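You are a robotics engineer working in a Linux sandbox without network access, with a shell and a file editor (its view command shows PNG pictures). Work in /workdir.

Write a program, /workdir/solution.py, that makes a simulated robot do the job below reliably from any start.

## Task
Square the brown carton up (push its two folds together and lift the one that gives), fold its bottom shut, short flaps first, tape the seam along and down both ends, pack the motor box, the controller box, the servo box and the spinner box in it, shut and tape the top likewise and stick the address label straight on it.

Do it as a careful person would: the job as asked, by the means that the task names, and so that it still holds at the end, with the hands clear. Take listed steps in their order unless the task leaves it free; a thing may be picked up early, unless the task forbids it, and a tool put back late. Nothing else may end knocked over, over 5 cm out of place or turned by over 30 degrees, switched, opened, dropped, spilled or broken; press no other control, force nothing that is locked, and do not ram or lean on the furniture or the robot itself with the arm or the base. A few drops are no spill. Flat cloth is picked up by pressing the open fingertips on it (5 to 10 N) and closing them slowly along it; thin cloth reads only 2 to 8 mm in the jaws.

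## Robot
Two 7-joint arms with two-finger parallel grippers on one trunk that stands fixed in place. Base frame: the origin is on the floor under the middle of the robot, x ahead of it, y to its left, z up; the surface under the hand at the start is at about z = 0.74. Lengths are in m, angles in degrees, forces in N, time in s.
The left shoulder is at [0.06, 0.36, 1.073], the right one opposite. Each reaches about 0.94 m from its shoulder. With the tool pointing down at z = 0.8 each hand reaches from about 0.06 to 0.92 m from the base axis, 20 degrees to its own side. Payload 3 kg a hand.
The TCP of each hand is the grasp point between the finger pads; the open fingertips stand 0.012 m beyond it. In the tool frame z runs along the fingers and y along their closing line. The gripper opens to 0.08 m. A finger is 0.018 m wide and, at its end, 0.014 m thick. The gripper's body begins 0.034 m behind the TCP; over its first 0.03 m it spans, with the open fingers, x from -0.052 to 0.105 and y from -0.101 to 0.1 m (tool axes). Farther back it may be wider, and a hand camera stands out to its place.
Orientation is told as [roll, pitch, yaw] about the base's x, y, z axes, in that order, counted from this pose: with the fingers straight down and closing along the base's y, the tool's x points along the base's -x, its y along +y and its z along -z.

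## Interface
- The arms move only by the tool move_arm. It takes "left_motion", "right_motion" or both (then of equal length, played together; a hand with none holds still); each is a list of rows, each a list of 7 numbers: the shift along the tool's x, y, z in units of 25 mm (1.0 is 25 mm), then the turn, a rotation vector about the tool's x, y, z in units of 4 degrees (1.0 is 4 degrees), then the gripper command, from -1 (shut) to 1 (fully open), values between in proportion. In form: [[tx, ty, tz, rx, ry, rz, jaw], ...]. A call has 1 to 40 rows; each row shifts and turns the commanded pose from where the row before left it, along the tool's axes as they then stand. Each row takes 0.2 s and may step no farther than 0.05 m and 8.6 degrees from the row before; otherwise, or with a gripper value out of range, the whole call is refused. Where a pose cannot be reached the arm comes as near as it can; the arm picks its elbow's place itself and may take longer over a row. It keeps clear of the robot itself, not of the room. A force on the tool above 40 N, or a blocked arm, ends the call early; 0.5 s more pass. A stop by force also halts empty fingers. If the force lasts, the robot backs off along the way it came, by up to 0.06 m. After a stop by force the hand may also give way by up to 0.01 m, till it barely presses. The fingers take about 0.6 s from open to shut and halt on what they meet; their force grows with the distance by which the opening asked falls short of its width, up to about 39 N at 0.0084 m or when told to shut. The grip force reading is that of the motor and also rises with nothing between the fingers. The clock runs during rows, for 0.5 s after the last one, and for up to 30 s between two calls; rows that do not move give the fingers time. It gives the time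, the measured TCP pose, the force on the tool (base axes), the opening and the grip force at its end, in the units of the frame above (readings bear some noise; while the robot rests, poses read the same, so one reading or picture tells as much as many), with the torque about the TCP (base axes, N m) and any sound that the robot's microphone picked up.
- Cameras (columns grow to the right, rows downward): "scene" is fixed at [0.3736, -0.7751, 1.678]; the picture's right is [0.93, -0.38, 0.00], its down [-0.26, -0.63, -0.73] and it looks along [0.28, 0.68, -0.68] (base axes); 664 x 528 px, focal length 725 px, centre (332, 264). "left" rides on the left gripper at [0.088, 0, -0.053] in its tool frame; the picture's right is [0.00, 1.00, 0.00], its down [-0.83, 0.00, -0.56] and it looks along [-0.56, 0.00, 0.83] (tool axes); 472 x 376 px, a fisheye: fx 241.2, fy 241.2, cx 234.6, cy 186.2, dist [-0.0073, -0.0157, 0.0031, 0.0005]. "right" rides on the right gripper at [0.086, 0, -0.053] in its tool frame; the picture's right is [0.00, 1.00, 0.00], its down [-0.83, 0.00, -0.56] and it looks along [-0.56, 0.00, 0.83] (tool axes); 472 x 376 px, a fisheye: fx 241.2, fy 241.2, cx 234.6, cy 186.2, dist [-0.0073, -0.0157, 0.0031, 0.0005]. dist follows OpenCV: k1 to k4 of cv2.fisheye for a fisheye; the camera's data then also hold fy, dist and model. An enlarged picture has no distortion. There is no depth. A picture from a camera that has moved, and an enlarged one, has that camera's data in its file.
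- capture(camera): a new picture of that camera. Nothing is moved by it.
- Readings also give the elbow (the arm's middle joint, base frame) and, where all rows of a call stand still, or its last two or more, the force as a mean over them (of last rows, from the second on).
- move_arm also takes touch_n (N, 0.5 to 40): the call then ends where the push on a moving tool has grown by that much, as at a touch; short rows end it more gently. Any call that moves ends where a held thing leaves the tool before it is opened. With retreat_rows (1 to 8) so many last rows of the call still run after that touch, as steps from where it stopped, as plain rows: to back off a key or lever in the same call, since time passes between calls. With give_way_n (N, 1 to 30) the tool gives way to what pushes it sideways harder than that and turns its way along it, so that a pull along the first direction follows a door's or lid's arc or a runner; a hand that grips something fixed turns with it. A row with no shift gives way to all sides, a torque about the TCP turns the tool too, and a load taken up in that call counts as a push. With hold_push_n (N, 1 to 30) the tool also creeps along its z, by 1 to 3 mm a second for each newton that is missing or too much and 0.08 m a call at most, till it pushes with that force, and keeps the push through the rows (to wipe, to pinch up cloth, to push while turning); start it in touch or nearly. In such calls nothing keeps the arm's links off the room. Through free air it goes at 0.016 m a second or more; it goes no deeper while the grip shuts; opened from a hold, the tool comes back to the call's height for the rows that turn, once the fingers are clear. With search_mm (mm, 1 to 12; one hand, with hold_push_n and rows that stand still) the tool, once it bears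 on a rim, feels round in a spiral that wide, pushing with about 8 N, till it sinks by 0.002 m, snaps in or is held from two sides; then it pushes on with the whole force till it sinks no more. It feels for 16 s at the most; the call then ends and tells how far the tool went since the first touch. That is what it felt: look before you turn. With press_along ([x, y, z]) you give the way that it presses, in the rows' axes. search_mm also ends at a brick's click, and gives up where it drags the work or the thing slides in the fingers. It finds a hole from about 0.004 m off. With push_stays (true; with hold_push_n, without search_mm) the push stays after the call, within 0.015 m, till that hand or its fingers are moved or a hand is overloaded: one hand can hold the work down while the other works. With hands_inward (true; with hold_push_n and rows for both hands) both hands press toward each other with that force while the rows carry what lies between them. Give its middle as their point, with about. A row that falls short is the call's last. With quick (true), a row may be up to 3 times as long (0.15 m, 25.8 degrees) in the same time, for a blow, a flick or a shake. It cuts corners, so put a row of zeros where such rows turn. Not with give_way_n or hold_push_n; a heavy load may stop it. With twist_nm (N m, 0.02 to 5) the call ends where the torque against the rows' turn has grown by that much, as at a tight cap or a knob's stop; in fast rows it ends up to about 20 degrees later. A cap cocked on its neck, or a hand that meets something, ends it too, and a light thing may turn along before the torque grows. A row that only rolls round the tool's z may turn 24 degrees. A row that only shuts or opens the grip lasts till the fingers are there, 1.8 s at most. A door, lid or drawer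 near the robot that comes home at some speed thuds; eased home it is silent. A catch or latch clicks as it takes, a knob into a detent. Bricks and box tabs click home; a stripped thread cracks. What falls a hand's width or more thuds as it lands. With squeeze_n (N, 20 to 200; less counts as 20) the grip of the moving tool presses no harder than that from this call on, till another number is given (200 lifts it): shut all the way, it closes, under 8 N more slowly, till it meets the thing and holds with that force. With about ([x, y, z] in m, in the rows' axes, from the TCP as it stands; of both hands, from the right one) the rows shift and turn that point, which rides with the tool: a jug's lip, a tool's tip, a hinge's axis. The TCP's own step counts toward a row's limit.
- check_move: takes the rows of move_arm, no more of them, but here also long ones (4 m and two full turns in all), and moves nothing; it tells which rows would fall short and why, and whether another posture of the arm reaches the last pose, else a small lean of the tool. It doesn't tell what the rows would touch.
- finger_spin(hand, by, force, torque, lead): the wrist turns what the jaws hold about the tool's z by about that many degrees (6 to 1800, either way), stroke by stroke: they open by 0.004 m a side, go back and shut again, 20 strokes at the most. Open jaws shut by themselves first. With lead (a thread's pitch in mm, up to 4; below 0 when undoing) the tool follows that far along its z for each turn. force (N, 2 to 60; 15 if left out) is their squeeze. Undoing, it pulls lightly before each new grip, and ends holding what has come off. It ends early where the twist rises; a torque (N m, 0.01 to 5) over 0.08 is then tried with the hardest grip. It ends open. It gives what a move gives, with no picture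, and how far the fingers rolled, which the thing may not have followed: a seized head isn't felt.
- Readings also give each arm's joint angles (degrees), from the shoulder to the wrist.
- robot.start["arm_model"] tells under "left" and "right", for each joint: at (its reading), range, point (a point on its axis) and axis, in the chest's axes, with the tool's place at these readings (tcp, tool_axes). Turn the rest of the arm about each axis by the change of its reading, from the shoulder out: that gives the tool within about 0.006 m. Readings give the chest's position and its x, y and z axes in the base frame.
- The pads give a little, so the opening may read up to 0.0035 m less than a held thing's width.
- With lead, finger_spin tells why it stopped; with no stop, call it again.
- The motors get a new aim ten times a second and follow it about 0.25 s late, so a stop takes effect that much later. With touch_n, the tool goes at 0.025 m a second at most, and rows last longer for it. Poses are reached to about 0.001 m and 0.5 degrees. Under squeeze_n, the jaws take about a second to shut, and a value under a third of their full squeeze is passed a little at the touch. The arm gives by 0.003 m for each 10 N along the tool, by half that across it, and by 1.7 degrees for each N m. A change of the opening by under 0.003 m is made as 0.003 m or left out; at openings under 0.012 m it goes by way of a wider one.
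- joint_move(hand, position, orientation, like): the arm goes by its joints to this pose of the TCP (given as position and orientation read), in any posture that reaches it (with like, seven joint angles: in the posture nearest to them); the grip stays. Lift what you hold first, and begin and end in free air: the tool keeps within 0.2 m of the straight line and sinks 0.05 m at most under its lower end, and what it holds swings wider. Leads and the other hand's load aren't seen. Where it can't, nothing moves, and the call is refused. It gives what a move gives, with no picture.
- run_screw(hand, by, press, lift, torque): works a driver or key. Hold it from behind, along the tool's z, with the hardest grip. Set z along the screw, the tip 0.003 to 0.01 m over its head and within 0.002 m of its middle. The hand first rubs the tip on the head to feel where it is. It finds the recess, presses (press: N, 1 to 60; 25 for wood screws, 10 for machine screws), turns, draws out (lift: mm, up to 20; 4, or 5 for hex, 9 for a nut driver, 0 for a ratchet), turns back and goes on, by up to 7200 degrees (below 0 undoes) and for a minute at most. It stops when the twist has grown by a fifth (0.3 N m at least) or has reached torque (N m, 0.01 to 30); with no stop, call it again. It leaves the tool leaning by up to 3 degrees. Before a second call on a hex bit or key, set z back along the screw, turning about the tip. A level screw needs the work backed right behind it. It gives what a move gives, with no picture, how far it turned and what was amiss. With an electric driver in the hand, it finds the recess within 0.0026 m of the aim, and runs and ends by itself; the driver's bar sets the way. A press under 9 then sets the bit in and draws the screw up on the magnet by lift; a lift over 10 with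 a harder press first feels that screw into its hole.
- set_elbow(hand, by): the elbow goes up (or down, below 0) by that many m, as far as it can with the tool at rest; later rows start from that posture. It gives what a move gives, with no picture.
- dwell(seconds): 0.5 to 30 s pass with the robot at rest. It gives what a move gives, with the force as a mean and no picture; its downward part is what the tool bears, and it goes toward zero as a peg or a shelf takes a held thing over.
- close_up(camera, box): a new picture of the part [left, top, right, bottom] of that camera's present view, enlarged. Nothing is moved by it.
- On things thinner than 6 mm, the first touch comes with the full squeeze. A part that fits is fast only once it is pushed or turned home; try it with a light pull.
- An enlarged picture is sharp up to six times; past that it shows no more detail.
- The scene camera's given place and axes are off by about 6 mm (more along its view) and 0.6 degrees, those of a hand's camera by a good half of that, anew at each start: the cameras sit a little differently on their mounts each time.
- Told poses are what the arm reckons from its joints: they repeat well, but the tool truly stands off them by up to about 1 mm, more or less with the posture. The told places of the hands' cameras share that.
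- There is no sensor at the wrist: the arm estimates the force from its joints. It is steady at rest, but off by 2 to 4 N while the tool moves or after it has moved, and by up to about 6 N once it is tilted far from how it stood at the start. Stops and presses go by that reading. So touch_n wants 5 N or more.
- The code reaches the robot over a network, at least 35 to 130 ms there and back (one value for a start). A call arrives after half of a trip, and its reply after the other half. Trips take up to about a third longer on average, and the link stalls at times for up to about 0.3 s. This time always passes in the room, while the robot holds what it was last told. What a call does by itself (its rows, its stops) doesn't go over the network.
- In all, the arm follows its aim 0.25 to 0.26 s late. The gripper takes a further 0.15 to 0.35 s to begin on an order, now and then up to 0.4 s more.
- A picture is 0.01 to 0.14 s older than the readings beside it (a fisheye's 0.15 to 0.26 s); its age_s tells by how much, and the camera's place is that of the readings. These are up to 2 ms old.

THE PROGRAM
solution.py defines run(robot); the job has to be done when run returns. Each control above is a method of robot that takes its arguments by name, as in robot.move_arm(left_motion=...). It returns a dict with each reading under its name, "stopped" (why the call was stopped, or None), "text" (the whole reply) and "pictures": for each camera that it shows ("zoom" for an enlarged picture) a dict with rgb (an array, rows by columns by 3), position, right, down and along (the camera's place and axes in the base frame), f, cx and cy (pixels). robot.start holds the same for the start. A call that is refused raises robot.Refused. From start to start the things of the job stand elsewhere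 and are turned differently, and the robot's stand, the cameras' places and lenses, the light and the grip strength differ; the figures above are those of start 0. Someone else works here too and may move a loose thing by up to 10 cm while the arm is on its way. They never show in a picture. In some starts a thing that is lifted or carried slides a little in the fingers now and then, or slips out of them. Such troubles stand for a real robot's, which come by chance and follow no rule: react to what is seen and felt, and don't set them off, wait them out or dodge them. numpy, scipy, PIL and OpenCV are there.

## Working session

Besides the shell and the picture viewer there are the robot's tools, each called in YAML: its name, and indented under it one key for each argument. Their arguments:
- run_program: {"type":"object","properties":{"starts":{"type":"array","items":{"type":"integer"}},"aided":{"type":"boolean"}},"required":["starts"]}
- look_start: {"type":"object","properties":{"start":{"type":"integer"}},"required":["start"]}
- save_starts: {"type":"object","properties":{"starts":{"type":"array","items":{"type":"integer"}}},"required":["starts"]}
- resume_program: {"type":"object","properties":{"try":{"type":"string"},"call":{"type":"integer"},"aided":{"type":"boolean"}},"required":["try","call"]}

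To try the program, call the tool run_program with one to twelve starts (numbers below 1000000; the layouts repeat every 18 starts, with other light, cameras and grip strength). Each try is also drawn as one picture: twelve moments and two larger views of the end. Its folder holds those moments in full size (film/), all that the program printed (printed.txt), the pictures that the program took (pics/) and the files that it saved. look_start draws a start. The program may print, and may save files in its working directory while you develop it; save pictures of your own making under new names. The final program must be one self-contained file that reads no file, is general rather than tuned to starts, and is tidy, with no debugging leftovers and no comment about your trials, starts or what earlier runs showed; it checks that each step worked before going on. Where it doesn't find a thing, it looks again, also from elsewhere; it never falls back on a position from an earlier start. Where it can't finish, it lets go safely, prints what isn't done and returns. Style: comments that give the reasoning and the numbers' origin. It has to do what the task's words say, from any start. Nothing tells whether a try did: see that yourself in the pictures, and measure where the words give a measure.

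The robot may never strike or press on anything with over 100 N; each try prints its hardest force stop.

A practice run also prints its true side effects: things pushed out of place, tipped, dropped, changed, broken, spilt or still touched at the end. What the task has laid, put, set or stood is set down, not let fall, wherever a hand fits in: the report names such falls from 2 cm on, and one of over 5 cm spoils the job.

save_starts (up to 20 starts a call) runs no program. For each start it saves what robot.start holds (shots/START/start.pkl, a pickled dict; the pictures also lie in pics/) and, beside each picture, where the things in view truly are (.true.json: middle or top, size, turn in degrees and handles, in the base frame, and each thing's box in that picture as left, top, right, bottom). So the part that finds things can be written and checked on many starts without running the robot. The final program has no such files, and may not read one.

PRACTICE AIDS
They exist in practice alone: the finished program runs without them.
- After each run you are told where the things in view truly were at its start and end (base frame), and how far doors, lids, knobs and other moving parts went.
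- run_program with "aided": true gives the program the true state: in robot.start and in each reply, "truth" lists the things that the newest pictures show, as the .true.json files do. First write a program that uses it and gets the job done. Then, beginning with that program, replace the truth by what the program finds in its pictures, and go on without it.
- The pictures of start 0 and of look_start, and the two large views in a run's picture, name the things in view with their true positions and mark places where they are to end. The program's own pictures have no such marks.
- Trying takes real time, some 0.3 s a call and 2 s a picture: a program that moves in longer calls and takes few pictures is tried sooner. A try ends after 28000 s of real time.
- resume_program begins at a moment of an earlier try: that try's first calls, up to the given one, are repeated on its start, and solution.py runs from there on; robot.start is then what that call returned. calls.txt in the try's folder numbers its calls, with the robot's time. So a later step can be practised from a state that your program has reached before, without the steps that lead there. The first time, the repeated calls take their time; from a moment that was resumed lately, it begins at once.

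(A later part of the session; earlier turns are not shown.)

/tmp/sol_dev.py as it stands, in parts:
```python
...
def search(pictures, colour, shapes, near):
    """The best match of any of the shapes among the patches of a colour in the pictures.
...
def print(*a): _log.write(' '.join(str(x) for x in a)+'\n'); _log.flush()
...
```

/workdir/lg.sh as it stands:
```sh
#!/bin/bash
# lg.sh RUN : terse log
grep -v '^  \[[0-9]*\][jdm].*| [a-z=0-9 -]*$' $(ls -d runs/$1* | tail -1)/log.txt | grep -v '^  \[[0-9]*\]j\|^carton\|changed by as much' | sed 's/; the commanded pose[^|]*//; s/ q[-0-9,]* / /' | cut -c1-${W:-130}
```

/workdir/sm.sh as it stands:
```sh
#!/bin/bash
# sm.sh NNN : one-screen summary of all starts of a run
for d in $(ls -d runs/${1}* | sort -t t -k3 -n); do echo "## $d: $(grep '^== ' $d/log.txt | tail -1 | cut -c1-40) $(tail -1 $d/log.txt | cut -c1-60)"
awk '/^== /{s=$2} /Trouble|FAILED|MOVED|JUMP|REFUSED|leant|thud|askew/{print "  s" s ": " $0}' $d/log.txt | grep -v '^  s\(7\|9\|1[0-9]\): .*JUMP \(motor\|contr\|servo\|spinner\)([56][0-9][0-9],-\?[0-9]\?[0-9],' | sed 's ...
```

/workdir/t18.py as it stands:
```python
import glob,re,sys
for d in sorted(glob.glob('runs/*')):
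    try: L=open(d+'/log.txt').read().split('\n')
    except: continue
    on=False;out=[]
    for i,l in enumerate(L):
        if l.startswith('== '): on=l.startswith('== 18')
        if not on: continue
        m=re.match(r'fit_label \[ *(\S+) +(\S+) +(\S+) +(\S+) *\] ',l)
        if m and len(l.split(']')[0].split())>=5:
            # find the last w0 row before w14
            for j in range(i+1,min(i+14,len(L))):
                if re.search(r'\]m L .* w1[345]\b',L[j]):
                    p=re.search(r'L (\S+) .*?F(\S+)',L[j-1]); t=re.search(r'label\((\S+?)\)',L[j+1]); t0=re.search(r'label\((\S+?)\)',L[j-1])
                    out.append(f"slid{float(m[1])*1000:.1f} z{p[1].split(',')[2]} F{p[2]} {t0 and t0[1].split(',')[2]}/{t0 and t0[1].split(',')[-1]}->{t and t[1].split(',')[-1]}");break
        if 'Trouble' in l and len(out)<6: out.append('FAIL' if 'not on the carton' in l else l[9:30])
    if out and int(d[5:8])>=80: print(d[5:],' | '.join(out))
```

run_program:
  starts: [79,82,83,84,85,86,87,88,89,90]
  aided: true

```text
start 79: the program ran to its end; ended at 1231 s after 750 calls; force stops 0; side effects: none; picture: runs/110_start79/film.png
truly, at the start (base frame, m): motor box middle [0.69, 0.205, 0.759], turned -90.0 degrees; brown carton inside top [0.62, 0.046, 0.818], turned -170.0 degrees; controller box middle [0.503, 0.197, 0.752], turned -101.0 degrees; servo box middle [0.79, 0.185, 0.755], turned -85.0 degrees; spinner box middle [0.775, 0.323, 0.76], turned 117.0 degrees; address label middle [0.881, 0.315, 0.815], turned -71.0 degrees; brown carton back wall middle [0.48, -0.022, 0.751], turned to 178.0 degrees (shut 90.0, open 0.0); brown carton right top flap middle [0.46, -0.109, 0.744], turned to -0.0 degrees (shut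 90.0, open 0.0); brown carton back top flap middle [0.496, -0.107, 0.751], turned to 0.0 degrees (shut 90.0, open 0.0); brown carton right bottom flap middle [0.431, 0.053, 0.744], turned to -0.0 degrees (shut 90.0, open 0.0); brown carton back bottom flap middle [0.465, 0.063, 0.751], turned to 0.0 degrees (shut 90.0, open 0.0); brown carton front top flap middle [0.643, -0.08, 0.742], turned to 0.0 degrees (shut 90.0, open 0.0); brown carton front bottom flap middle [0.612, 0.09, 0.742], turned to 0.0 degrees (shut 90.0, open 0.0); brown carton left wall middle [0.662, 0.011, 0.748], turned to 2.0 degrees (shut 90.0, open 0.0); brown carton left top flap middle [0.677, -0.07, 0.748], turned to 0.0 degrees (shut 90.0, open 0.0); brown carton left bottom flap middle [0.648, 0.092, 0.748], turned to 0.0 degrees (shut 90.0, open 0.0)
truly, at the end (base frame, m): brown carton middle [0.604, -0.065, 0.79], turned 180.0 degrees; motor box middle [0.603, 0.042, 0.763], turned -179.0 degrees; controller box middle [0.602, 0.039, 0.794], turned 0.0 degrees; servo box middle [0.602, -0.038, 0.759], turned -90.0 degrees; spinner box middle [0.602, -0.035, 0.794], turned -1.0 degrees; address label middle [0.605, 0.054, 0.84], turned -90.0 degrees; brown carton back top flap middle [0.602, 0.051, 0.838], turned to 90.7 degrees (shut 90.0, open 0.0); brown carton back wall middle [0.602, 0.089, 0.79], turned to 91.0 degrees (shut 90.0, open 0.0); brown carton right top flap middle [0.529, 0.013, 0.828], turned to 98.6 degrees (shut 90.0, open 0.0); brown carton front top flap middle [0.604, -0.027, 0.838], turned to 90.7 degrees (shut 90.0, open 0.0); brown carton right wall middle [0.491, 0.012, 0.79], turned to 89.0 degrees (shut 90.0, open 0.0)
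truly, parts that move: brown carton back wall turns from 90 (shut) to 0 (open) degrees: 178 at the start, 45 to 178 on the way, 91 at the end; brown carton right top flap turns from 90 (shut) to 0 (open) degrees: -0 at the start, -0 to 169.7 on the way, 98.6 at the end; brown carton back top flap turns from 90 (shut) to 0 (open) degrees: 0 at the start, -139.3 to 90.8 on the way, 90.7 at the end; brown carton right bottom flap turns from 90 (shut) to 0 (open) degrees: -0 at the start, -0 to 171.6 on the way, 96 at the end; brown carton back bottom flap turns from 90 (shut) to 0 (open) degrees: 0 at the start, -0.2 to 90.9 on the way, 90 at the end; brown carton front top flap turns from 90 (shut) to 0 (open) degrees: 0 at the start, -137.7 to 90.8 on the way, 90.7 at the end; brown carton front bottom flap turns from 90 (shut) to 0 (open) degrees: 0 at the start, 0 to 90.9 on the way, 90.2 at the end; brown carton left wall turns from 90 (shut) to 0 (open) degrees: 2 at the start, 2 to 135 on the way, 89 at the end

start 82: the program ran to its end; ended at 1240 s after 776 calls; force stops 0; side effects: none; picture: runs/110_start82/film.png
truly, at the start (base frame, m): motor box middle [0.611, 0.221, 0.759], turned -107.0 degrees; brown carton inside top [0.636, 0.031, 0.818], turned -176.0 degrees; controller box middle [0.6, 0.334, 0.752], turned 40.0 degrees; servo box middle [0.8, 0.154, 0.755], turned -154.0 degrees; spinner box middle [0.782, 0.277, 0.76], turned 1.0 degrees; address label middle [0.86, 0.275, 0.815], turned -88.0 degrees; brown carton back top flap middle [0.496, -0.108, 0.751], turned to 0.0 degrees (shut 90.0, open 0.0); brown carton front top flap middle [0.645, -0.097, 0.742], turned to 0.0 degrees (shut 90.0, open 0.0);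 brown carton right top flap middle [0.46, -0.107, 0.744], turned to -0.0 degrees (shut 90.0, open 0.0); brown carton left top flap middle [0.68, -0.091, 0.748], turned to 0.0 degrees (shut 90.0, open 0.0); brown carton back wall middle [0.49, -0.022, 0.751], turned to 178.0 degrees (shut 90.0, open 0.0); brown carton back bottom flap middle [0.483, 0.064, 0.751], turned to 0.0 degrees (shut 90.0, open 0.0); brown carton left wall middle [0.674, -0.009, 0.748], turned to 2.0 degrees (shut 90.0, open 0.0); red tape gun middle [0.629, -0.302, 0.769], turned -2.0 degrees; brown carton front bottom flap middle [0.633, 0.075, 0.742], turned to 0.0 degrees (shut 90.0, open 0.0); brown carton left bottom flap middle [0.668, 0.073, 0.748], turned to 0.0 degrees (shut 90.0, open 0.0)
truly, at the end (base frame, m): brown carton middle [0.613, -0.064, 0.79], turned 180.0 degrees; motor box middle [0.612, 0.043, 0.763], turned 0.0 degrees; controller box middle [0.613, 0.04, 0.794], turned 180.0 degrees; servo box middle [0.613, -0.038, 0.759], turned -90.0 degrees; spinner box middle [0.612, -0.036, 0.794], turned -90.0 degrees; address label middle [0.614, 0.054, 0.84], turned -90.0 degrees; red tape gun middle [0.631, -0.301, 0.769], turned -1.0 degrees; brown carton back top flap middle [0.609, 0.051, 0.838], turned to 90.6 degrees (shut 90.0, open 0.0); brown carton back wall middle [0.609, 0.089, 0.79], turned to 91.6 degrees (shut 90.0, open 0.0); brown carton right top flap middle [0.537, 0.014, 0.828], turned to 98.5 degrees (shut 90.0, open 0.0); brown carton front top flap middle [0.613, -0.026, 0.838], turned to 90.6 degrees (shut 90.0, open 0.0); brown carton right wall middle [0.499, 0.013, 0.79], turned to 88.4 degrees (shut 90.0, open 0.0)
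truly, parts that move: brown carton back top flap turns from 90 (shut) to 0 (open) degrees: 0 at the start, -136.9 to 90.7 on the way, 90.6 at the end; brown carton front top flap turns from 90 (shut) to 0 (open) degrees: 0 at the start, -138.1 to 90.7 on the way, 90.6 at the end; brown carton right top flap turns from 90 (shut) to 0 (open) degrees: -0 at the start, -0 to 170.2 on the way, 98.5 at the end; brown carton left top flap turns from 90 (shut) to 0 (open) degrees: 0 at the start, 0 to 172 on the way, 100.2 at the end; brown carton back wall turns from 90 (shut) to 0 (open) degrees: 178 at the start, 45 to 178 on the way, 91.6 at the end; brown carton back bottom flap turns from 90 (shut) to 0 (open) degrees: 0 at the start, -0.2 to 90.8 on the way, 90 at the end; brown carton left wall turns from 90 (shut) to 0 (open) degrees: 2 at the start, 2 to 135 on the way, 88.4 at the end; brown carton front bottom flap turns from 90 (shut) to 0 (open) degrees: 0 at the start, 0 to 90.8 on the way, 90.1 at the end

start 83: the program ran to its end; ended at 1339 s after 840 calls; force stops 0; side effects: none; picture: runs/110_start83/film.png
truly, at the start (base frame, m): motor box middle [0.53, 0.236, 0.759], turned 115.0 degrees; brown carton inside top [0.578, 0.082, 0.818], turned -172.0 degrees; controller box middle [0.528, 0.364, 0.752], turned -59.0 degrees; servo box middle [0.559, 0.462, 0.755], turned 148.0 degrees; spinner box middle [0.732, 0.277, 0.76], turned 156.0 degrees; address label middle [0.863, 0.28, 0.815], turned -86.0 degrees; brown carton back top flap middle [0.446, -0.065, 0.751], turned to 0.0 degrees (shut 90.0, open 0.0); brown carton right top flap middle [0.41, -0.065, 0.744], turned to -0.0 degrees (shut 90.0, open 0.0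); brown carton back wall middle [0.434, 0.021, 0.751], turned to 178.0 degrees (shut 90.0, open 0.0); brown carton back bottom flap middle [0.423, 0.106, 0.751], turned to 0.0 degrees (shut 90.0, open 0.0); brown carton right bottom flap middle [0.389, 0.098, 0.744], turned to -0.0 degrees (shut 90.0, open 0.0); brown carton front top flap middle [0.594, -0.045, 0.742], turned to 0.0 degrees (shut 90.0, open 0.0); brown carton left top flap middle [0.629, -0.037, 0.748], turned to 0.0 degrees (shut 90.0, open 0.0); brown carton left bottom flap middle [0.607, 0.127, 0.748], turned to 0.0 degrees (shut 90.0, open 0.0); brown carton front bottom flap middle [0.572, 0.126, 0.742], turned to 0.0 degrees (shut 90.0, open 0.0); brown carton left wall middle [0.618, 0.045, 0.748], turned to 2.0 degrees (shut 90.0, open 0.0)
truly, at the end (base frame, m): brown carton middle [0.607, -0.066, 0.79], turned 178.0 degrees; motor box middle [0.611, 0.042, 0.763], turned -3.0 degrees; controller box middle [0.61, 0.038, 0.794], turned -2.0 degrees; servo box middle [0.607, -0.04, 0.759], turned -92.0 degrees; spinner box middle [0.608, -0.039, 0.794], turned -93.0 degrees; address label middle [0.61, 0.05, 0.84], turned -92.0 degrees; brown carton back top flap middle [0.609, 0.049, 0.838], turned to 90.6 degrees (shut 90.0, open 0.0); red tape gun middle [0.68, -0.386, 0.769], turned 4.0 degrees; brown carton right top flap middle [0.534, 0.014, 0.829], turned to 97.5 degrees (shut 90.0, open 0.0); brown carton back wall middle [0.61, 0.088, 0.79], turned to 91.1 degrees (shut 90.0, open 0.0); brown carton front top flap middle [0.608, -0.028, 0.838], turned to 90.7 degrees (shut 90.0, open 0.0); brown carton right wall middle [0.497, 0.015, 0.79], turned to 88.9 degrees (shut 90.0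, open 0.0)
truly, parts that move: brown carton back top flap turns from 90 (shut) to 0 (open) degrees: 0 at the start, -137.3 to 90.7 on the way, 90.6 at the end; brown carton right top flap turns from 90 (shut) to 0 (open) degrees: -0 at the start, -0 to 167.9 on the way, 97.5 at the end; brown carton back wall turns from 90 (shut) to 0 (open) degrees: 178 at the start, 45 to 178 on the way, 91.1 at the end; brown carton back bottom flap turns from 90 (shut) to 0 (open) degrees: 0 at the start, -0.3 to 90.9 on the way, 90 at the end; brown carton right bottom flap turns from 90 (shut) to 0 (open) degrees: -0 at the start, -0 to 172 on the way, 96.9 at the end; brown carton front top flap turns from 90 (shut) to 0 (open) degrees: 0 at the start, -137.4 to 90.8 on the way, 90.7 at the end; brown carton left top flap turns from 90 (shut) to 0 (open) degrees: 0 at the start, 0 to 172 on the way, 100.2 at the end; brown carton left bottom flap turns from 90 (shut) to 0 (open) degrees: 0 at the start, 0 to 169.7 on the way, 95 at the end

start 84: the program ran to its end; ended at 1563 s after 1043 calls; force stops 0; side effects: none; picture: runs/110_start84/film.png
truly, at the start (base frame, m): brown carton middle [0.555, -0.025, 0.742], turned -111.0 degrees; motor box middle [0.578, 0.208, 0.759], turned -134.0 degrees; brown carton inside top [0.516, -0.01, 0.818], turned -111.0 degrees; controller box middle [0.512, 0.376, 0.752], turned 104.0 degrees; servo box middle [0.688, 0.221, 0.755], turned 179.0 degrees; spinner box middle [0.673, 0.346, 0.76], turned -2.0 degrees; address label middle [0.896, 0.254, 0.815], turned -74.0 degrees; brown carton back top flap middle [0.584, -0.196, 0.751], turned to 0.0 degrees (shut 90.0, open 0.0); brown carton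 front top flap middle [0.636, -0.055, 0.742], turned to 0.0 degrees (shut 90.0, open 0.0); brown carton back wall middle [0.503, -0.166, 0.751], turned to 178.0 degrees (shut 90.0, open 0.0); brown carton left top flap middle [0.645, -0.021, 0.748], turned to 0.0 degrees (shut 90.0, open 0.0); brown carton left wall middle [0.568, 0.008, 0.748], turned to 2.0 degrees (shut 90.0, open 0.0); brown carton right top flap middle [0.568, -0.227, 0.744], turned to -0.0 degrees (shut 90.0, open 0.0); brown carton right wall middle [0.49, -0.199, 0.744], turned to 2.0 degrees (shut 90.0, open 0.0); brown carton back bottom flap middle [0.422, -0.135, 0.751], turned to 0.0 degrees (shut 90.0, open 0.0); brown carton front bottom flap middle [0.475, 0.005, 0.742], turned to 0.0 degrees (shut 90.0, open 0.0)
truly, at the end (base frame, m): brown carton middle [0.583, -0.076, 0.79], turned 179.0 degrees; motor box middle [0.584, 0.032, 0.762], turned -1.0 degrees; controller box middle [0.585, 0.027, 0.793], turned 179.0 degrees; servo box middle [0.584, -0.049, 0.758], turned -91.0 degrees; spinner box middle [0.584, -0.048, 0.793], turned 89.0 degrees; address label middle [0.587, 0.043, 0.84], turned -92.0 degrees; red tape gun middle [0.621, -0.372, 0.769], turned 1.0 degrees; brown carton back top flap middle [0.583, 0.04, 0.838], turned to 90.6 degrees (shut 90.0, open 0.0); brown carton front top flap middle [0.584, -0.038, 0.838], turned to 90.5 degrees (shut 90.0, open 0.0); brown carton back wall middle [0.584, 0.078, 0.79], turned to 91.2 degrees (shut 90.0, open 0.0); brown carton right top flap middle [0.509, 0.003, 0.829], turned to 97.3 degrees (shut 90.0, open 0.0)
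truly, parts that move: brown carton back top flap turns from 90 (shut) to 0 (open) degrees: 0 at the start, -135.7 to 90.7 on the way, 90.6 at the end; brown carton front top flap turns from 90 (shut) to 0 (open) degrees: 0 at the start, -137.8 to 90.8 on the way, 90.5 at the end; brown carton back wall turns from 90 (shut) to 0 (open) degrees: 178 at the start, 45 to 178 on the way, 91.2 at the end; brown carton left top flap turns from 90 (shut) to 0 (open) degrees: 0 at the start, 0 to 172 on the way, 99.8 at the end; brown carton left wall turns from 90 (shut) to 0 (open) degrees: 2 at the start, 2 to 135 on the way, 88.8 at the end; brown carton right top flap turns from 90 (shut) to 0 (open) degrees: -0 at the start, -0 to 167.9 on the way, 97.3 at the end; brown carton right wall turns from 90 (shut) to 0 (open) degrees: 2 at the start, 2 to 135 on the way, 88.8 at the end; brown carton back bottom flap turns from 90 (shut) to 0 (open) degrees: 0 at the start, 0 to 90.8 on the way, 90 at the end

start 85: the program ran to its end; ended at 1123 s after 735 calls; force stops 0; side effects: none; picture: runs/110_start85/film.png
truly, at the start (base frame, m): brown carton middle [0.707, -0.029, 0.742], turned -98.0 degrees; motor box middle [0.718, 0.164, 0.759], turned -77.0 degrees; brown carton inside top [0.666, -0.023, 0.818], turned -98.0 degrees; controller box middle [0.767, 0.252, 0.752], turned 82.0 degrees; servo box middle [0.524, 0.128, 0.755], turned -22.0 degrees; spinner box middle [0.565, 0.222, 0.76], turned 37.0 degrees; address label middle [0.919, 0.304, 0.815], turned -96.0 degrees; brown carton back bottom flap middle [0.6, -0.165, 0.751], turned to 0.0 degrees (shut 90.0, open 0.0); brown carton right bottom flap middle [0.599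, -0.2, 0.744], turned to -0.0 degrees (shut 90.0, open 0.0); brown carton front bottom flap middle [0.622, -0.016, 0.742], turned to 0.0 degrees (shut 90.0, open 0.0); brown carton back wall middle [0.686, -0.177, 0.751], turned to 178.0 degrees (shut 90.0, open 0.0); brown carton left bottom flap middle [0.631, 0.018, 0.748], turned to 0.0 degrees (shut 90.0, open 0.0); brown carton right wall middle [0.681, -0.212, 0.744], turned to 2.0 degrees (shut 90.0, open 0.0); brown carton left wall middle [0.712, 0.006, 0.748], turned to 2.0 degrees (shut 90.0, open 0.0); brown carton back top flap middle [0.771, -0.19, 0.751], turned to 0.0 degrees (shut 90.0, open 0.0); brown carton right top flap middle [0.762, -0.224, 0.744], turned to -0.0 degrees (shut 90.0, open 0.0)
truly, at the end (base frame, m): brown carton middle [0.591, -0.098, 0.79], turned 176.0 degrees; motor box middle [0.598, 0.007, 0.763], turned -3.0 degrees; controller box middle [0.598, 0.005, 0.794], turned 176.0 degrees; servo box middle [0.591, -0.072, 0.759], turned 86.0 degrees; spinner box middle [0.591, -0.068, 0.794], turned -5.0 degrees; address label middle [0.6, 0.02, 0.84], turned -94.0 degrees; brown carton front top flap middle [0.594, -0.06, 0.838], turned to 90.7 degrees (shut 90.0, open 0.0); brown carton right top flap middle [0.522, -0.016, 0.829], turned to 97.8 degrees (shut 90.0, open 0.0); brown carton back top flap middle [0.598, 0.017, 0.838], turned to 90.7 degrees (shut 90.0, open 0.0); brown carton back wall middle [0.601, 0.055, 0.79], turned to 90.4 degrees (shut 90.0, open 0.0); brown carton right wall middle [0.484, -0.013, 0.79], turned to 89.6 degrees (shut 90.0, open 0.0)
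truly, parts that move: brown carton back bottom flap turns from 90 (shut) to 0 (open) degrees: 0 at the start, -0.1 to 90.9 on the way, 90 at the end; brown carton right bottom flap turns from 90 (shut) to 0 (open) degrees: -0 at the start, -0 to 172 on the way, 96.6 at the end; brown carton front bottom flap turns from 90 (shut) to 0 (open) degrees: 0 at the start, 0 to 90.9 on the way, 90.3 at the end; brown carton back wall turns from 90 (shut) to 0 (open) degrees: 178 at the start, 45 to 178 on the way, 90.4 at the end; brown carton left bottom flap turns from 90 (shut) to 0 (open) degrees: 0 at the start, 0 to 171.9 on the way, 96 at the end; brown carton right wall turns from 90 (shut) to 0 (open) degrees: 2 at the start, 2 to 135 on the way, 89.6 at the end; brown carton left wall turns from 90 (shut) to 0 (open) degrees: 2 at the start, 2 to 135 on the way, 89.6 at the end; brown carton back top flap turns from 90 (shut) to 0 (open) degrees: 0 at the start, -136.4 to 90.8 on the way, 90.7 at the end

start 86: the program ran to its end; ended at 1200 s after 748 calls; force stops 1, the hardest at 44 N; side effects: none; picture: runs/110_start86/film.png
truly, at the start (base frame, m): motor box middle [0.55, 0.272, 0.759], turned 37.0 degrees; brown carton inside top [0.63, 0.074, 0.818], turned -86.0 degrees; controller box middle [0.723, 0.495, 0.752], turned 178.0 degrees; servo box middle [0.719, 0.271, 0.755], turned -76.0 degrees; spinner box middle [0.611, 0.389, 0.76], turned 150.0 degrees; address label middle [0.822, 0.368, 0.815], turned -100.0 degrees; brown carton back bottom flap middle [0.596, -0.078, 0.751], turned to 0.0 degrees (shut 90.0, open 0.0); brown carton back wall middle [0.682, -0.072, 0.751], turned to 178.0 degrees (shut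 90.0, open 0.0); brown carton right bottom flap middle [0.602, -0.113, 0.744], turned to -0.0 degrees (shut 90.0, open 0.0); brown carton right wall middle [0.685, -0.108, 0.744], turned to 2.0 degrees (shut 90.0, open 0.0); brown carton front bottom flap middle [0.586, 0.071, 0.742], turned to 0.0 degrees (shut 90.0, open 0.0); brown carton left bottom flap middle [0.587, 0.106, 0.748], turned to 0.0 degrees (shut 90.0, open 0.0); brown carton back top flap middle [0.768, -0.066, 0.751], turned to 0.0 degrees (shut 90.0, open 0.0); brown carton left wall middle [0.669, 0.112, 0.748], turned to 2.0 degrees (shut 90.0, open 0.0); brown carton right top flap middle [0.767, -0.102, 0.744], turned to -0.0 degrees (shut 90.0, open 0.0); brown carton front top flap middle [0.758, 0.083, 0.742], turned to 0.0 degrees (shut 90.0, open 0.0)
truly, at the end (base frame, m): brown carton middle [0.602, -0.087, 0.79], turned 180.0 degrees; motor box middle [0.599, 0.02, 0.762], turned -180.0 degrees; controller box middle [0.599, 0.017, 0.793], turned 180.0 degrees; servo box middle [0.598, -0.061, 0.759], turned 90.0 degrees; spinner box middle [0.598, -0.059, 0.794], turned -90.0 degrees; address label middle [0.601, 0.03, 0.84], turned -90.0 degrees; brown carton front top flap middle [0.602, -0.049, 0.838], turned to 90.4 degrees (shut 90.0, open 0.0); brown carton back top flap middle [0.596, 0.029, 0.838], turned to 90.4 degrees (shut 90.0, open 0.0); brown carton right top flap middle [0.525, -0.008, 0.827], turned to 100.1 degrees (shut 90.0, open 0.0); brown carton back wall middle [0.597, 0.067, 0.79], turned to 92.6 degrees (shut 90.0, open 0.0); brown carton right wall middle [0.487, -0.009, 0.79], turned to 87.4 degrees (shut 90.0, open 0.0)
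truly, parts that move: brown carton back bottom flap turns from 90 (shut) to 0 (open) degrees: 0 at the start, 0 to 90.6 on the way, 90 at the end; brown carton back wall turns from 90 (shut) to 0 (open) degrees: 178 at the start, 45 to 178 on the way, 92.6 at the end; brown carton right bottom flap turns from 90 (shut) to 0 (open) degrees: -0 at the start, -0 to 172 on the way, 96.3 at the end; brown carton right wall turns from 90 (shut) to 0 (open) degrees: 2 at the start, 2 to 135 on the way, 87.4 at the end; brown carton front bottom flap turns from 90 (shut) to 0 (open) degrees: 0 at the start, 0 to 90.6 on the way, 90 at the end; brown carton left bottom flap turns from 90 (shut) to 0 (open) degrees: 0 at the start, 0 to 172 on the way, 96.7 at the end; brown carton back top flap turns from 90 (shut) to 0 (open) degrees: 0 at the start, -137.8 to 90.6 on the way, 90.4 at the end; brown carton left wall turns from 90 (shut) to 0 (open) degrees: 2 at the start, 2 to 135 on the way, 87.4 at the end

start 87: the program ran to its end; ended at 1176 s after 742 calls; force stops 0; side effects: none; picture: runs/110_start87/film.png
truly, at the start (base frame, m): brown carton middle [0.557, -0.014, 0.742], turned -97.0 degrees; motor box middle [0.553, 0.176, 0.759], turned 133.0 degrees; brown carton inside top [0.515, -0.009, 0.818], turned -97.0 degrees; controller box middle [0.615, 0.366, 0.752], turned 172.0 degrees; servo box middle [0.74, 0.17, 0.755], turned 126.0 degrees; spinner box middle [0.753, 0.278, 0.76], turned 90.0 degrees; address label middle [0.868, 0.314, 0.815], turned -92.0 degrees; brown carton back bottom flap middle [0.452, -0.152, 0.751], turned to 0.0 degrees (shut 90.0, open 0.0); brown carton front bottom flap middle [0.471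, -0.003, 0.742], turned to 0.0 degrees (shut 90.0, open 0.0); brown carton back wall middle [0.538, -0.163, 0.751], turned to 178.0 degrees (shut 90.0, open 0.0); brown carton left bottom flap middle [0.48, 0.031, 0.748], turned to 0.0 degrees (shut 90.0, open 0.0); brown carton right bottom flap middle [0.452, -0.187, 0.744], turned to -0.0 degrees (shut 90.0, open 0.0); brown carton left wall middle [0.561, 0.021, 0.748], turned to 2.0 degrees (shut 90.0, open 0.0); brown carton right wall middle [0.534, -0.198, 0.744], turned to 2.0 degrees (shut 90.0, open 0.0); brown carton back top flap middle [0.624, -0.174, 0.751], turned to 0.0 degrees (shut 90.0, open 0.0); brown carton front top flap middle [0.643, -0.025, 0.742], turned to 0.0 degrees (shut 90.0, open 0.0)
truly, at the end (base frame, m): brown carton middle [0.592, -0.097, 0.79], turned 176.0 degrees; motor box middle [0.599, 0.011, 0.763], turned -4.0 degrees; controller box middle [0.599, 0.003, 0.794], turned 176.0 degrees; servo box middle [0.593, -0.071, 0.759], turned 85.0 degrees; spinner box middle [0.594, -0.067, 0.794], turned -4.0 degrees; address label middle [0.602, 0.021, 0.84], turned -95.0 degrees; red tape gun middle [0.641, -0.412, 0.769], turned 35.0 degrees; brown carton front top flap middle [0.595, -0.059, 0.838], turned to 90.6 degrees (shut 90.0, open 0.0); brown carton right top flap middle [0.523, -0.014, 0.828], turned to 99.8 degrees (shut 90.0, open 0.0); brown carton back top flap middle [0.598, 0.018, 0.838], turned to 90.7 degrees (shut 90.0, open 0.0); brown carton back wall middle [0.601, 0.056, 0.79], turned to 91.3 degrees (shut 90.0, open 0.0); brown carton right wall middle [0.485, -0.012, 0.79], turned to 88.7 degrees (shut 90.0, open 0.0)
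truly, parts that move: brown carton back bottom flap turns from 90 (shut) to 0 (open) degrees: 0 at the start, -0.1 to 90.9 on the way, 90 at the end; brown carton front bottom flap turns from 90 (shut) to 0 (open) degrees: 0 at the start, 0 to 90.8 on the way, 90.1 at the end; brown carton back wall turns from 90 (shut) to 0 (open) degrees: 178 at the start, 45 to 178 on the way, 91.3 at the end; brown carton left bottom flap turns from 90 (shut) to 0 (open) degrees: 0 at the start, 0 to 171 on the way, 95.5 at the end; brown carton right bottom flap turns from 90 (shut) to 0 (open) degrees: -0 at the start, -0 to 172 on the way, 96.7 at the end; brown carton left wall turns from 90 (shut) to 0 (open) degrees: 2 at the start, 2 to 135 on the way, 88.7 at the end; brown carton right wall turns from 90 (shut) to 0 (open) degrees: 2 at the start, 2 to 135 on the way, 88.7 at the end; brown carton back top flap turns from 90 (shut) to 0 (open) degrees: 0 at the start, -138.1 to 90.8 on the way, 90.7 at the end

start 88: the program ran to its end; ended at 1137 s after 716 calls; force stops 0; side effects: none; picture: runs/110_start88/film.png
truly, at the start (base frame, m): brown carton middle [0.699, -0.028, 0.742], turned -81.0 degrees; motor box middle [0.685, 0.172, 0.759], turned -168.0 degrees; brown carton inside top [0.658, -0.035, 0.818], turned -81.0 degrees; controller box middle [0.633, 0.344, 0.752], turned -90.0 degrees; servo box middle [0.788, 0.208, 0.755], turned -105.0 degrees; spinner box middle [0.863, 0.402, 0.76], turned 163.0 degrees; address label middle [0.934, 0.237, 0.815], turned -65.0 degrees; brown carton back bottom flap middle [0.639, -0.19, 0.751], turned to 0.0 degrees (shut 90.0, open 0.0); brown carton back wall middle [0.724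, -0.176, 0.751], turned to 178.0 degrees (shut 90.0, open 0.0); brown carton front bottom flap middle [0.614, -0.042, 0.742], turned to 0.0 degrees (shut 90.0, open 0.0); brown carton left bottom flap middle [0.612, -0.007, 0.748], turned to 0.0 degrees (shut 90.0, open 0.0); brown carton left wall middle [0.694, 0.007, 0.748], turned to 2.0 degrees (shut 90.0, open 0.0); brown carton back top flap middle [0.809, -0.162, 0.751], turned to 0.0 degrees (shut 90.0, open 0.0); brown carton front top flap middle [0.785, -0.014, 0.742], turned to 0.0 degrees (shut 90.0, open 0.0); brown carton left top flap middle [0.775, 0.02, 0.748], turned to 0.0 degrees (shut 90.0, open 0.0); red tape gun middle [0.758, -0.434, 0.769], turned -2.0 degrees
truly, at the end (base frame, m): brown carton middle [0.602, -0.101, 0.79], turned 175.0 degrees; motor box middle [0.609, 0.008, 0.763], turned -5.0 degrees; controller box middle [0.611, 0.002, 0.794], turned -5.0 degrees; servo box middle [0.601, -0.074, 0.759], turned -96.0 degrees; spinner box middle [0.602, -0.068, 0.794], turned -6.0 degrees; address label middle [0.612, 0.016, 0.84], turned -95.0 degrees; brown carton front top flap middle [0.605, -0.063, 0.838], turned to 90.5 degrees (shut 90.0, open 0.0); brown carton right top flap middle [0.533, -0.017, 0.828], turned to 99.9 degrees (shut 90.0, open 0.0); brown carton back top flap middle [0.608, 0.014, 0.838], turned to 90.6 degrees (shut 90.0, open 0.0); brown carton right wall middle [0.495, -0.015, 0.79], turned to 88.4 degrees (shut 90.0, open 0.0); brown carton back wall middle [0.611, 0.052, 0.79], turned to 91.6 degrees (shut 90.0, open 0.0)
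truly, parts that move: brown carton back bottom flap turns from 90 (shut) to 0 (open) degrees: 0 at the start, -0.3 to 90.8 on the way, 90 at the end; brown carton back wall turns from 90 (shut) to 0 (open) degrees: 178 at the start, 45 to 178 on the way, 91.6 at the end; brown carton front bottom flap turns from 90 (shut) to 0 (open) degrees: 0 at the start, 0 to 90.8 on the way, 90.1 at the end; brown carton left bottom flap turns from 90 (shut) to 0 (open) degrees: 0 at the start, 0 to 172 on the way, 96 at the end; brown carton left wall turns from 90 (shut) to 0 (open) degrees: 2 at the start, 2 to 135 on the way, 88.4 at the end; brown carton back top flap turns from 90 (shut) to 0 (open) degrees: 0 at the start, -136.7 to 90.7 on the way, 90.6 at the end; brown carton front top flap turns from 90 (shut) to 0 (open) degrees: 0 at the start, -136.9 to 90.6 on the way, 90.5 at the end; brown carton left top flap turns from 90 (shut) to 0 (open) degrees: 0 at the start, 0 to 169.6 on the way, 98.3 at the end

start 89: the program ran to its end; ended at 1057 s after 680 calls; force stops 0; side effects: none; picture: runs/110_start89/film.png
truly, at the start (base frame, m): brown carton middle [0.593, 0.048, 0.742], turned -72.0 degrees; motor box middle [0.538, 0.244, 0.759], turned -178.0 degrees; brown carton inside top [0.553, 0.035, 0.818], turned -72.0 degrees; controller box middle [0.748, 0.262, 0.752], turned 102.0 degrees; servo box middle [0.483, 0.365, 0.755], turned 113.0 degrees; spinner box middle [0.701, 0.409, 0.76], turned 132.0 degrees; address label middle [0.87, 0.296, 0.815], turned -60.0 degrees; brown carton front bottom flap middle [0.511, 0.021, 0.742], turned to 0.0 degrees (shut 90.0, open 0.0); brown carton left bottom flap middle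 [0.503, 0.055, 0.748], turned to 0.0 degrees (shut 90.0, open 0.0); brown carton back bottom flap middle [0.558, -0.121, 0.751], turned to 0.0 degrees (shut 90.0, open 0.0); brown carton right bottom flap middle [0.572, -0.154, 0.744], turned to -0.0 degrees (shut 90.0, open 0.0); brown carton left wall middle [0.582, 0.081, 0.748], turned to 2.0 degrees (shut 90.0, open 0.0); brown carton back wall middle [0.64, -0.094, 0.751], turned to 178.0 degrees (shut 90.0, open 0.0); brown carton right wall middle [0.651, -0.128, 0.744], turned to 2.0 degrees (shut 90.0, open 0.0); brown carton left top flap middle [0.66, 0.107, 0.748], turned to 0.0 degrees (shut 90.0, open 0.0); brown carton front top flap middle [0.675, 0.075, 0.742], turned to 0.0 degrees (shut 90.0, open 0.0)
truly, at the end (base frame, m): brown carton middle [0.589, -0.079, 0.79], turned 178.0 degrees; motor box middle [0.592, 0.028, 0.763], turned -3.0 degrees; controller box middle [0.594, 0.024, 0.794], turned 177.0 degrees; servo box middle [0.588, -0.052, 0.759], turned -92.0 degrees; spinner box middle [0.589, -0.052, 0.794], turned 178.0 degrees; address label middle [0.595, 0.038, 0.84], turned -92.0 degrees; brown carton front top flap middle [0.591, -0.041, 0.838], turned to 90.7 degrees (shut 90.0, open 0.0); brown carton back top flap middle [0.591, 0.036, 0.838], turned to 90.6 degrees (shut 90.0, open 0.0); brown carton back wall middle [0.592, 0.075, 0.79], turned to 91.2 degrees (shut 90.0, open 0.0); red tape gun middle [0.693, -0.35, 0.769], turned -6.0 degrees; brown carton right top flap middle [0.517, 0.001, 0.829], turned to 97.4 degrees (shut 90.0, open 0.0)
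truly, parts that move: brown carton front bottom flap turns from 90 (shut) to 0 (open) degrees: 0 at the start, 0 to 90.8 on the way, 90.1 at the end; brown carton left bottom flap turns from 90 (shut) to 0 (open) degrees: 0 at the start, 0 to 170.7 on the way, 95.3 at the end; brown carton back bottom flap turns from 90 (shut) to 0 (open) degrees: 0 at the start, -0.4 to 90.9 on the way, 90 at the end; brown carton right bottom flap turns from 90 (shut) to 0 (open) degrees: -0 at the start, -0 to 172 on the way, 96.6 at the end; brown carton left wall turns from 90 (shut) to 0 (open) degrees: 2 at the start, 2 to 135 on the way, 88.8 at the end; brown carton back wall turns from 90 (shut) to 0 (open) degrees: 178 at the start, 45 to 178 on the way, 91.2 at the end; brown carton right wall turns from 90 (shut) to 0 (open) degrees: 2 at the start, 2 to 135 on the way, 88.8 at the end; brown carton left top flap turns from 90 (shut) to 0 (open) degrees: 0 at the start, 0 to 172 on the way, 100 at the end

start 90: the program ran to its end; ended at 1214 s after 773 calls; force stops 0; side effects: none; picture: runs/110_start90/film.png
truly, at the start (base frame, m): brown carton middle [0.661, -0.049, 0.742], turned 121.0 degrees; motor box middle [0.622, 0.332, 0.759], turned -71.0 degrees; brown carton inside top [0.697, -0.027, 0.818], turned 121.0 degrees; controller box middle [0.751, 0.358, 0.752], turned 114.0 degrees; servo box middle [0.784, 0.177, 0.755], turned 156.0 degrees; spinner box middle [0.814, 0.092, 0.76], turned 107.0 degrees; address label middle [0.888, 0.305, 0.815], turned -100.0 degrees; brown carton left top flap middle [0.608, -0.122, 0.748], turned to 0.0 degrees (shut 90.0, open 0.0); brown carton left wall middle [0.679, -0.079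, 0.748], turned to 2.0 degrees (shut 90.0, open 0.0); brown carton front top flap middle [0.587, -0.094, 0.742], turned to 0.0 degrees (shut 90.0, open 0.0); brown carton right bottom flap middle [0.636, 0.152, 0.744], turned to -0.0 degrees (shut 90.0, open 0.0); brown carton left bottom flap middle [0.75, -0.036, 0.748], turned to 0.0 degrees (shut 90.0, open 0.0); brown carton right wall middle [0.565, 0.109, 0.744], turned to 2.0 degrees (shut 90.0, open 0.0); brown carton back bottom flap middle [0.657, 0.124, 0.751], turned to 0.0 degrees (shut 90.0, open 0.0); brown carton front bottom flap middle [0.735, -0.004, 0.742], turned to 0.0 degrees (shut 90.0, open 0.0); brown carton back wall middle [0.583, 0.079, 0.751], turned to 178.0 degrees (shut 90.0, open 0.0)
truly, at the end (base frame, m): brown carton middle [0.606, -0.079, 0.79], turned 179.0 degrees; motor box middle [0.606, 0.029, 0.763], turned -1.0 degrees; controller box middle [0.609, 0.025, 0.794], turned 179.0 degrees; servo box middle [0.606, -0.052, 0.759], turned -92.0 degrees; spinner box middle [0.606, -0.049, 0.794], turned -1.0 degrees; address label middle [0.609, 0.04, 0.84], turned -91.0 degrees; red tape gun middle [0.622, -0.386, 0.769], turned -1.0 degrees; brown carton front top flap middle [0.607, -0.041, 0.838], turned to 90.7 degrees (shut 90.0, open 0.0); brown carton back top flap middle [0.605, 0.036, 0.838], turned to 90.6 degrees (shut 90.0, open 0.0); brown carton back wall middle [0.606, 0.075, 0.79], turned to 91.2 degrees (shut 90.0, open 0.0); brown carton right top flap middle [0.532, 0.0, 0.829], turned to 97.2 degrees (shut 90.0, open 0.0)
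truly, parts that move: brown carton left top flap turns from 90 (shut) to 0 (open) degrees: 0 at the start, 0 to 172 on the way, 100 at the end; brown carton left wall turns from 90 (shut) to 0 (open) degrees: 2 at the start, 2 to 135 on the way, 88.8 at the end; brown carton front top flap turns from 90 (shut) to 0 (open) degrees: 0 at the start, -138.3 to 90.8 on the way, 90.7 at the end; brown carton right bottom flap turns from 90 (shut) to 0 (open) degrees: -0 at the start, -0 to 172 on the way, 96 at the end; brown carton left bottom flap turns from 90 (shut) to 0 (open) degrees: 0 at the start, 0 to 172 on the way, 96.5 at the end; brown carton right wall turns from 90 (shut) to 0 (open) degrees: 2 at the start, 2 to 90.2 on the way, 88.8 at the end; brown carton back bottom flap turns from 90 (shut) to 0 (open) degrees: 0 at the start, 0 to 90.8 on the way, 90 at the end; brown carton front bottom flap turns from 90 (shut) to 0 (open) degrees: 0 at the start, 0 to 90.9 on the way, 90.1 at the end
```

```bash
cd /workdir; N=12 ./sm.sh 110 2>&1 | cut -c1-170; python3 t18.py | tail -10
```

```text
## runs/110_start79: == 20 take the hands clear (after call 7 END 750 1230.7 real 688
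## runs/110_start82: == 20 take the hands clear (after call 7 END 776 1239.5 real 2432
  s2: [153] joint_move REFUSED it found no way there; nothing moved
  s4: Trouble: the servo box has not followed the hand.
  s12: MOVED? left red
  s12: Trouble: the spinner box has been moved.
## runs/110_start83: == 20 take the hands clear (after call 8 END 840 1338.9 real 756
  s9: MOVED? left green
  s9: Trouble: the motor box has been moved.
  s10: Trouble:  5 (left hand): the held thing left the tool
  s11: MOVED? left blue
  s11: Trouble: the servo box has been moved.
  s11: [534]j L 611,356,928 F-0,-4,0 w49 STOP stopped (left hand): the held thing left the tool|  servo(596,372,755,y163,t0)
  s11: Trouble: stopped (left hand): the held thing left the tool
  s12: [580]j L 738,274,854 F-0,-0,1 w78  |  JUMP spinner(728,292,760,y158,t0)
  s12: [581]m L 738,275,854 F-1,-2,0 w64  |  JUMP spinner(707,359,760,y164,t0)
  s12: MOVED? left red
  s12: Trouble: the spinner box has been moved.
## runs/110_start84: == 20 take the hands clear (after call 1 END 1043 1563.2 real 3004
  s6: Trouble: there is no tape on the far end.
  s16: [718]j R 579,-390,918 F-2,-1,-0 w0 STOP stopped (right hand): the held thing left the tool|  gun(613,-448,769,y-3,t0)
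  s16: Trouble: stopped (right hand): the held thing left the tool
  s16: Trouble: there is no tape on the far end.
## runs/110_start85: == 20 take the hands clear (after call 7 END 735 1123.0 real 2014
## runs/110_start86: == 20 take the hands clear (after call 7 END 748 1200.4 real 713
  s14: Trouble:  15 (left hand): the force on the tool passed its limit at 44 N (the readings are from after the stop)
  s18: Trouble: the label is not on the carton.
## runs/110_start87: == 20 take the hands clear (after call 7 END 742 1176.1 real 682
  s11: MOVED? left blue
  s11: Trouble: the servo box has been moved.
## runs/110_start88: == 20 take the hands clear (after call 7 END 716 1136.5 real 1526
  s11: [430]j L 729,165,933 F-0,-3,-0 w0 STOP stopped (left hand): the held thing left the tool|  servo(722,185,755,y-61,t0)
  s11: Trouble: stopped (left hand): the held thing left the tool
## runs/110_start89: == 20 take the hands clear (after call 6 END 680 1056.8 real 1880
## runs/110_start90: == 20 take the hands clear (after call 7 END 773 1214.0 real 662
110_start79 slid2.3 z864 F1,2,7 None/None->t1
110_start82 slid-0.9 z862 F2,1,8 None/None->t20
110_start83 slid1.7 z863 F1,-0,9 None/None->t5
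110_start84 slid-0.3 z862 F1,-1,3 None/None->t6
110_start85 slid1.5 z863 F-0,-2,5 None/None->t1
110_start86 slid1.0 z863 F-3,1,10 None/None->t15 | FAIL | slid0.6 z863 F-5,2,10 None/None->t6
110_start87 slid3.1 z864 F-1,1,11 None/None->t2
110_start88 slid2.4 z864 F-3,1,9 None/None->t19
110_start89 slid0.4 z863 F-1,3,7 None/None->t7
110_start90 slid1.9 z864 F0,2,7 None/None->t20
```

```bash
cd /workdir && W=190 ./lg.sh 110_start84 | awk '/^== 6 /{p=1} /^== 7 /{p=0} p' | head -64; cat t8.py | head -20; sed -n '/^GUN_GRIP/,/^def lay_down/p' src/5_strokes.py | head -5; sed -n '140,215p' src/5_strokes.py
```

```text
== 6 tape the bottom (after call 235, t=358.9, real 190)
spot gun 0.98 [ 0.651 -0.364  0.628] err -0.0,-0.6,-0.4
  [247]m R 579,-391,986 F-1,-0,-4 w22  |  gun@r(-38,17,6)
grasp 20.4
  [257]m L 514,-0,929 F-1,0,7 w44  | kb=89 fb=89 ft=1 C=582,-82,864,y-4,t90
[261]m R 716,-11,1087 F3,-1,-3 w24  heard: rip | fb=90 gun@r(-37,22,7)
  [262]m R 760,-13,1111 F0,-1,-2 w22  |  gun@r(-40,18,8)
[267]m R 760,-12,1099 F0,-1,4 w22  heard: rip | kb=91
slid 0.003166666666667206 [ 0.2 -1.2 -1.9]
[270]m R 717,-10,1096 F-1,0,8 w22  heard: rip | ft=0
[277]m R 545,2,1094 F-2,-1,0 w22  heard: rip, rip, rip | 
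[283]m R 292,18,970 F-4,-0,-2 w22  heard: rip | 
[284]m R 295,18,940 F-6,-1,-0 w23  heard: rip | 
wall 0.00013137433272495812 [-0.4 -2.  -1.2]
[293]m R 306,17,1148 F0,-0,-2 w22  heard: snap | 
  [307]m R 579,-390,884 F0,-0,-1 w50  |  gun(620,-371,769,y0,t0)
untaped ['the far end']
Trouble: there is no tape on the far end.
untaped ['the far end']
spot gun 0.98 [ 0.655 -0.364  0.204] err -0.4,0.4,0.2
  [356]m R 583,-390,987 F1,-1,-3 w22  |  gun@r(-37,17,8)
grasp 20.0
[368]m R 715,-8,1088 F3,-0,-3 w24  heard: rip | kt=1 gun@r(-35,22,7)
  [369]m R 759,-10,1112 F-0,-1,-1 w22  |  gun@r(-39,18,8)
[375]m R 758,-10,1097 F0,0,6 w22  heard: rip | 
  [379]m R 758,-10,1094 F0,-1,8 w23  |  gun@r(-40,16,8)
[385]m R 759,-11,1089 F0,0,10 w23  heard: rip | 
slid -0.006499999999999062 [-0.1 -1.  -1. ]
[386]m R 715,-7,1088 F2,-0,7 w24  heard: rip |  gun@r(-40,14,8)
[394]m R 545,5,1091 F5,-2,19 w23  heard: rip, rip |  gun@r(-37,16,8)
[400]m R 297,21,965 F-5,-1,-1 w22  heard: rip | 
[401]m R 298,20,935 F-5,1,-0 w23  heard: rip | 
wall -0.006247611360319424 [ 0.7 -1.3 -0.9]
[409]m R 311,20,1140 F-1,-1,-2 w22  heard: snap | 
  [422]m R 578,-390,885 F-0,-0,0 w50  |  gun(617,-371,769,y1,t0)
untaped []
from off import *
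import sys
ims=[]
for run in sys.argv[1:]:
    S=shots(run)
    for tag in ('tape the bottom','tape the top'):
        s=[x for x in S if x['tag']==tag]
        if s: ims+=[cv2.resize(x['data']['rgb'][...,::-1],(400,320)) for x in s[-2:]]
sheet(ims,4,0.8)
def hold_both_flaps(carton, height):
    """The left hand with a finger on each long flap, leaning away from the far end.

    The fingers close in as the flaps go down, where a lighter push keeps them shut."""
    return at(carton.place, [fingertips(vec(-0.07, 0, top_of(carton) + 0.004 + height),
                                        turn(Y, -25) @ DOWN, OPEN if height > 0.02 else 0.045)])[0]


def hold_left_flap(carton, height):
    """The left hand on its own side's flap, clear of the gun's way along the seam."""
    return at(carton.place, [side_pose('left', (top_of(carton) + 0.007 + height) * Z,
                                       0.05 + max(height - 0.02, 0), 37, OPEN)])[0]


# The gun's roller as (x, up from the top), and the handle's angle: 90 is upright, 0 points to -x.
# The tape sticks where the roller presses it with 4 N or more.
# Sideways the upright gun is soft in the jaws: 14 mm into the far wall make 5 to 6 N.
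FAR_WALL = OUTER_LONG + ROLLER - 0.014
GUN_READY = [(0.15, 0.1, 88), (FAR_WALL + 0.034, 0.03, 88), (FAR_WALL + 0.034, -0.046, 88)]
# The roller has to be wholly above the top before it moves in, or it catches the flaps' ends.
# It rises 15 mm more than that, in case the gun has slid in the fingers.
GUN_FAR_EDGE = [(OUTER_LONG, 0.003, 88), (OUTER_LONG + 0.001, 0.013, 88), (OUTER_LONG + 0.001, 0.03, 88),
                (OUTER_LONG - 0.007, 0.03, 100), (OUTER_LONG - 0.007, 0.027, 100)]
GUN_TOP = [(x, ROLLER - 0.006, 100) for x in (OUTER_LONG - 0.007, OUTER_LONG - 0.05, 0.005 - OUTER_LONG)]
# At over 20 degrees the gun's frame would catch on the near wall.
NEAR_WALL = -OUTER_LONG - ROLLER
GUN_NEAR_EDGE = [(0.005 - OUTER_LONG, 0.019, 100), (NEAR_WALL, 0.018, 12), (NEAR_WALL - 0.013, 0.006, 12),
                 (NEAR_WALL - 0.013, -0.013, 12), (NEAR_WALL - 0.01, -0.013, 12)]
# The blade cuts only tape that spans freely, so the gun goes on down off the wall and then tilts.
GUN_CUT = [(NEAR_WALL - 0.005, up, angle) for up, angle in
           ((-0.043, 25), (-0.075, 35), (-0.075, 42), (-0.075, 46), (-0.075, 50), (-0.075, 53),
            (-0.075, 56))]
GUN_AWAY = [(NEAR_WALL - 0.075, 0.07, 52)]
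# Spheres that cover the gun: handle, roll and nose.
GUN_SPHERES = vec(*[[x, y, 0.769, radius] for x, y, radius in (
    (-0.17, -0.025, 0.02), (-0.135, -0.025, 0.02), (0.022, 0.022, 0.036), (-0.022, 0.022, 0.036),
    (0.022, -0.022, 0.036), (-0.022, -0.022, 0.036), (0.065, -0.033, 0.035), (0.098, -0.052, 0.03))])


def gun_load(slid=0.0, droop=0.0):
    return np.column_stack([in_gun_hand(GUN_SPHERES[:, :3], slid, droop), GUN_SPHERES[:, 3]])


def slid_gun_stroke(slid, droop):
    """Lay down a gun that has slid out and may droop: the hand sinks in an arc about its nose."""
    length = GUN_ROLLER[0] - GUN_GRIP.p[0] + slid
    return [shifted(GUN_GRIP, vec(length * (1 - cos(angle)) - slid, 0, length * sin(angle)))
            for angle in np.linspace(droop, 0, 7)]


def far_end_way(grip):
    """Up the far wall. In a weak grip (N) the gun keeps yielding, so the hand keeps pushing on."""
    deeper = np.interp(grip, (20, 30), (0.014, 0))
    return [(FAR_WALL, -0.046, 88), (FAR_WALL - deeper, -0.008, 88)]


def gun_stroke(carton, way, slid=0.0):
    """The right hand's poses for a way of the roller; the gun turns about the roller.

    slid is how far the gun has slid out of the fingers along its handle."""
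    points = [way[0]]
    for a, b in zip(way, way[1:]):
        points += [*np.linspace(a, b, int(abs(b[2] - a[2]) / 4) + 2)[1:]]
    poses = []
    for x, up, angle in points:
        gun = frame(-Y, vec(cos(angle), 0, -sin(angle)))
        poses.append(Pose(vec(x, 0, top_of(carton) + up) + gun @ (GUN_GRIP.p - slid * X - GUN_ROLLER),
                          gun @ GUN_GRIP.R, 0.0))
    return at(carton.place, poses)


def lay_down_stroke():
    """Pinch the top of a standing gun's roll, and tip it over its lower edge well past balance."""
    edge = vec(0.119, 0.029, TABLE)
    return [Pose(edge + turn(X, -angle) @ vec(0, -0.029, 0.1), turn(X, -angle) @ DOWN, OPEN)
            for angle in range(0, 51, 10)]
```

```bash
cd /workdir && cat > t26.py <<'E'
import glob,re
rows=[]
for d in sorted(glob.glob('runs/*')):
    if int(d[5:8])<88: continue
    try: L=open(d+'/log.txt').read().split('\n')
    except: continue
    cur=None
    for l in L:
        if l.startswith('grasp'): cur=dict(run=d[5:],g=float(l.split()[1]),F=None,rip=0,slid=None,res='-'); rows.append(cur)
        elif cur and l.startswith('slid '): cur['slid']=round(float(l.split()[1])*1000)
        elif cur and cur['slid'] is None and 'm R' in l and cur['F'] is None and 'rip' in l: cur['F']=re.search(r'F(\S+)',l)[1]
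        elif cur and l.startswith('untaped'): cur['res']=l[8:]; cur=None
        elif cur and 'Trouble' in l: cur['res']='T'; cur=None
rows=[r for r in rows if r['res'] not in '-T']
print(len(rows), sum(r['res']!='[]' for r in rows))
for r in sorted(rows,key=lambda r:r['g']):
    if r['g']<27 or r['res']!='[]': print(r['run'],r['g'],r['F'],r['slid'],r['res'])
import numpy as np; print(np.percentile([r['g'] for r in rows],[0,5,10,25,50,75,100]))
E
python3 t26.py; python3 t8.py 110_start84
```

```text
79 2
110_start84 20.0 3,-0,-3 -6 []
110_start84 20.0 4,-3,-3 -7 ['the far end']
102_start50 20.2 3,0,-1 3 []
102_start50 20.2 1,1,-0 3 []
110_start84 20.3 4,-1,-2 1 []
110_start84 20.4 3,-1,-3 3 ['the far end']
105_start61 20.6 3,-0,-5 0 []
105_start61 20.7 4,-1,-5 0 []
110_start88 22.5 6,1,-1 0 []
110_start88 22.9 4,2,0 2 []
109_start77 23.7 6,-1,-6 1 []
109_start77 23.9 5,-2,-7 0 []
108_start72 24.1 5,2,-3 1 []
108_start72 24.3 6,1,-4 2 []
108_start64 24.6 5,-0,-3 0 []
109_start80 24.9 5,1,-5 -1 []
109_start80 25.2 6,0,-6 0 []
108_start64 25.3 4,-1,-2 -1 []
110_start90 25.9 6,0,-6 -3 []
110_start90 26.2 6,2,-5 0 []
108_start68 26.8 6,-1,-3 -1 []
109_start74 26.8 6,-3,-2 -2 []
[20.   20.29 22.14 26.5  32.9  38.35 45.  ]
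```

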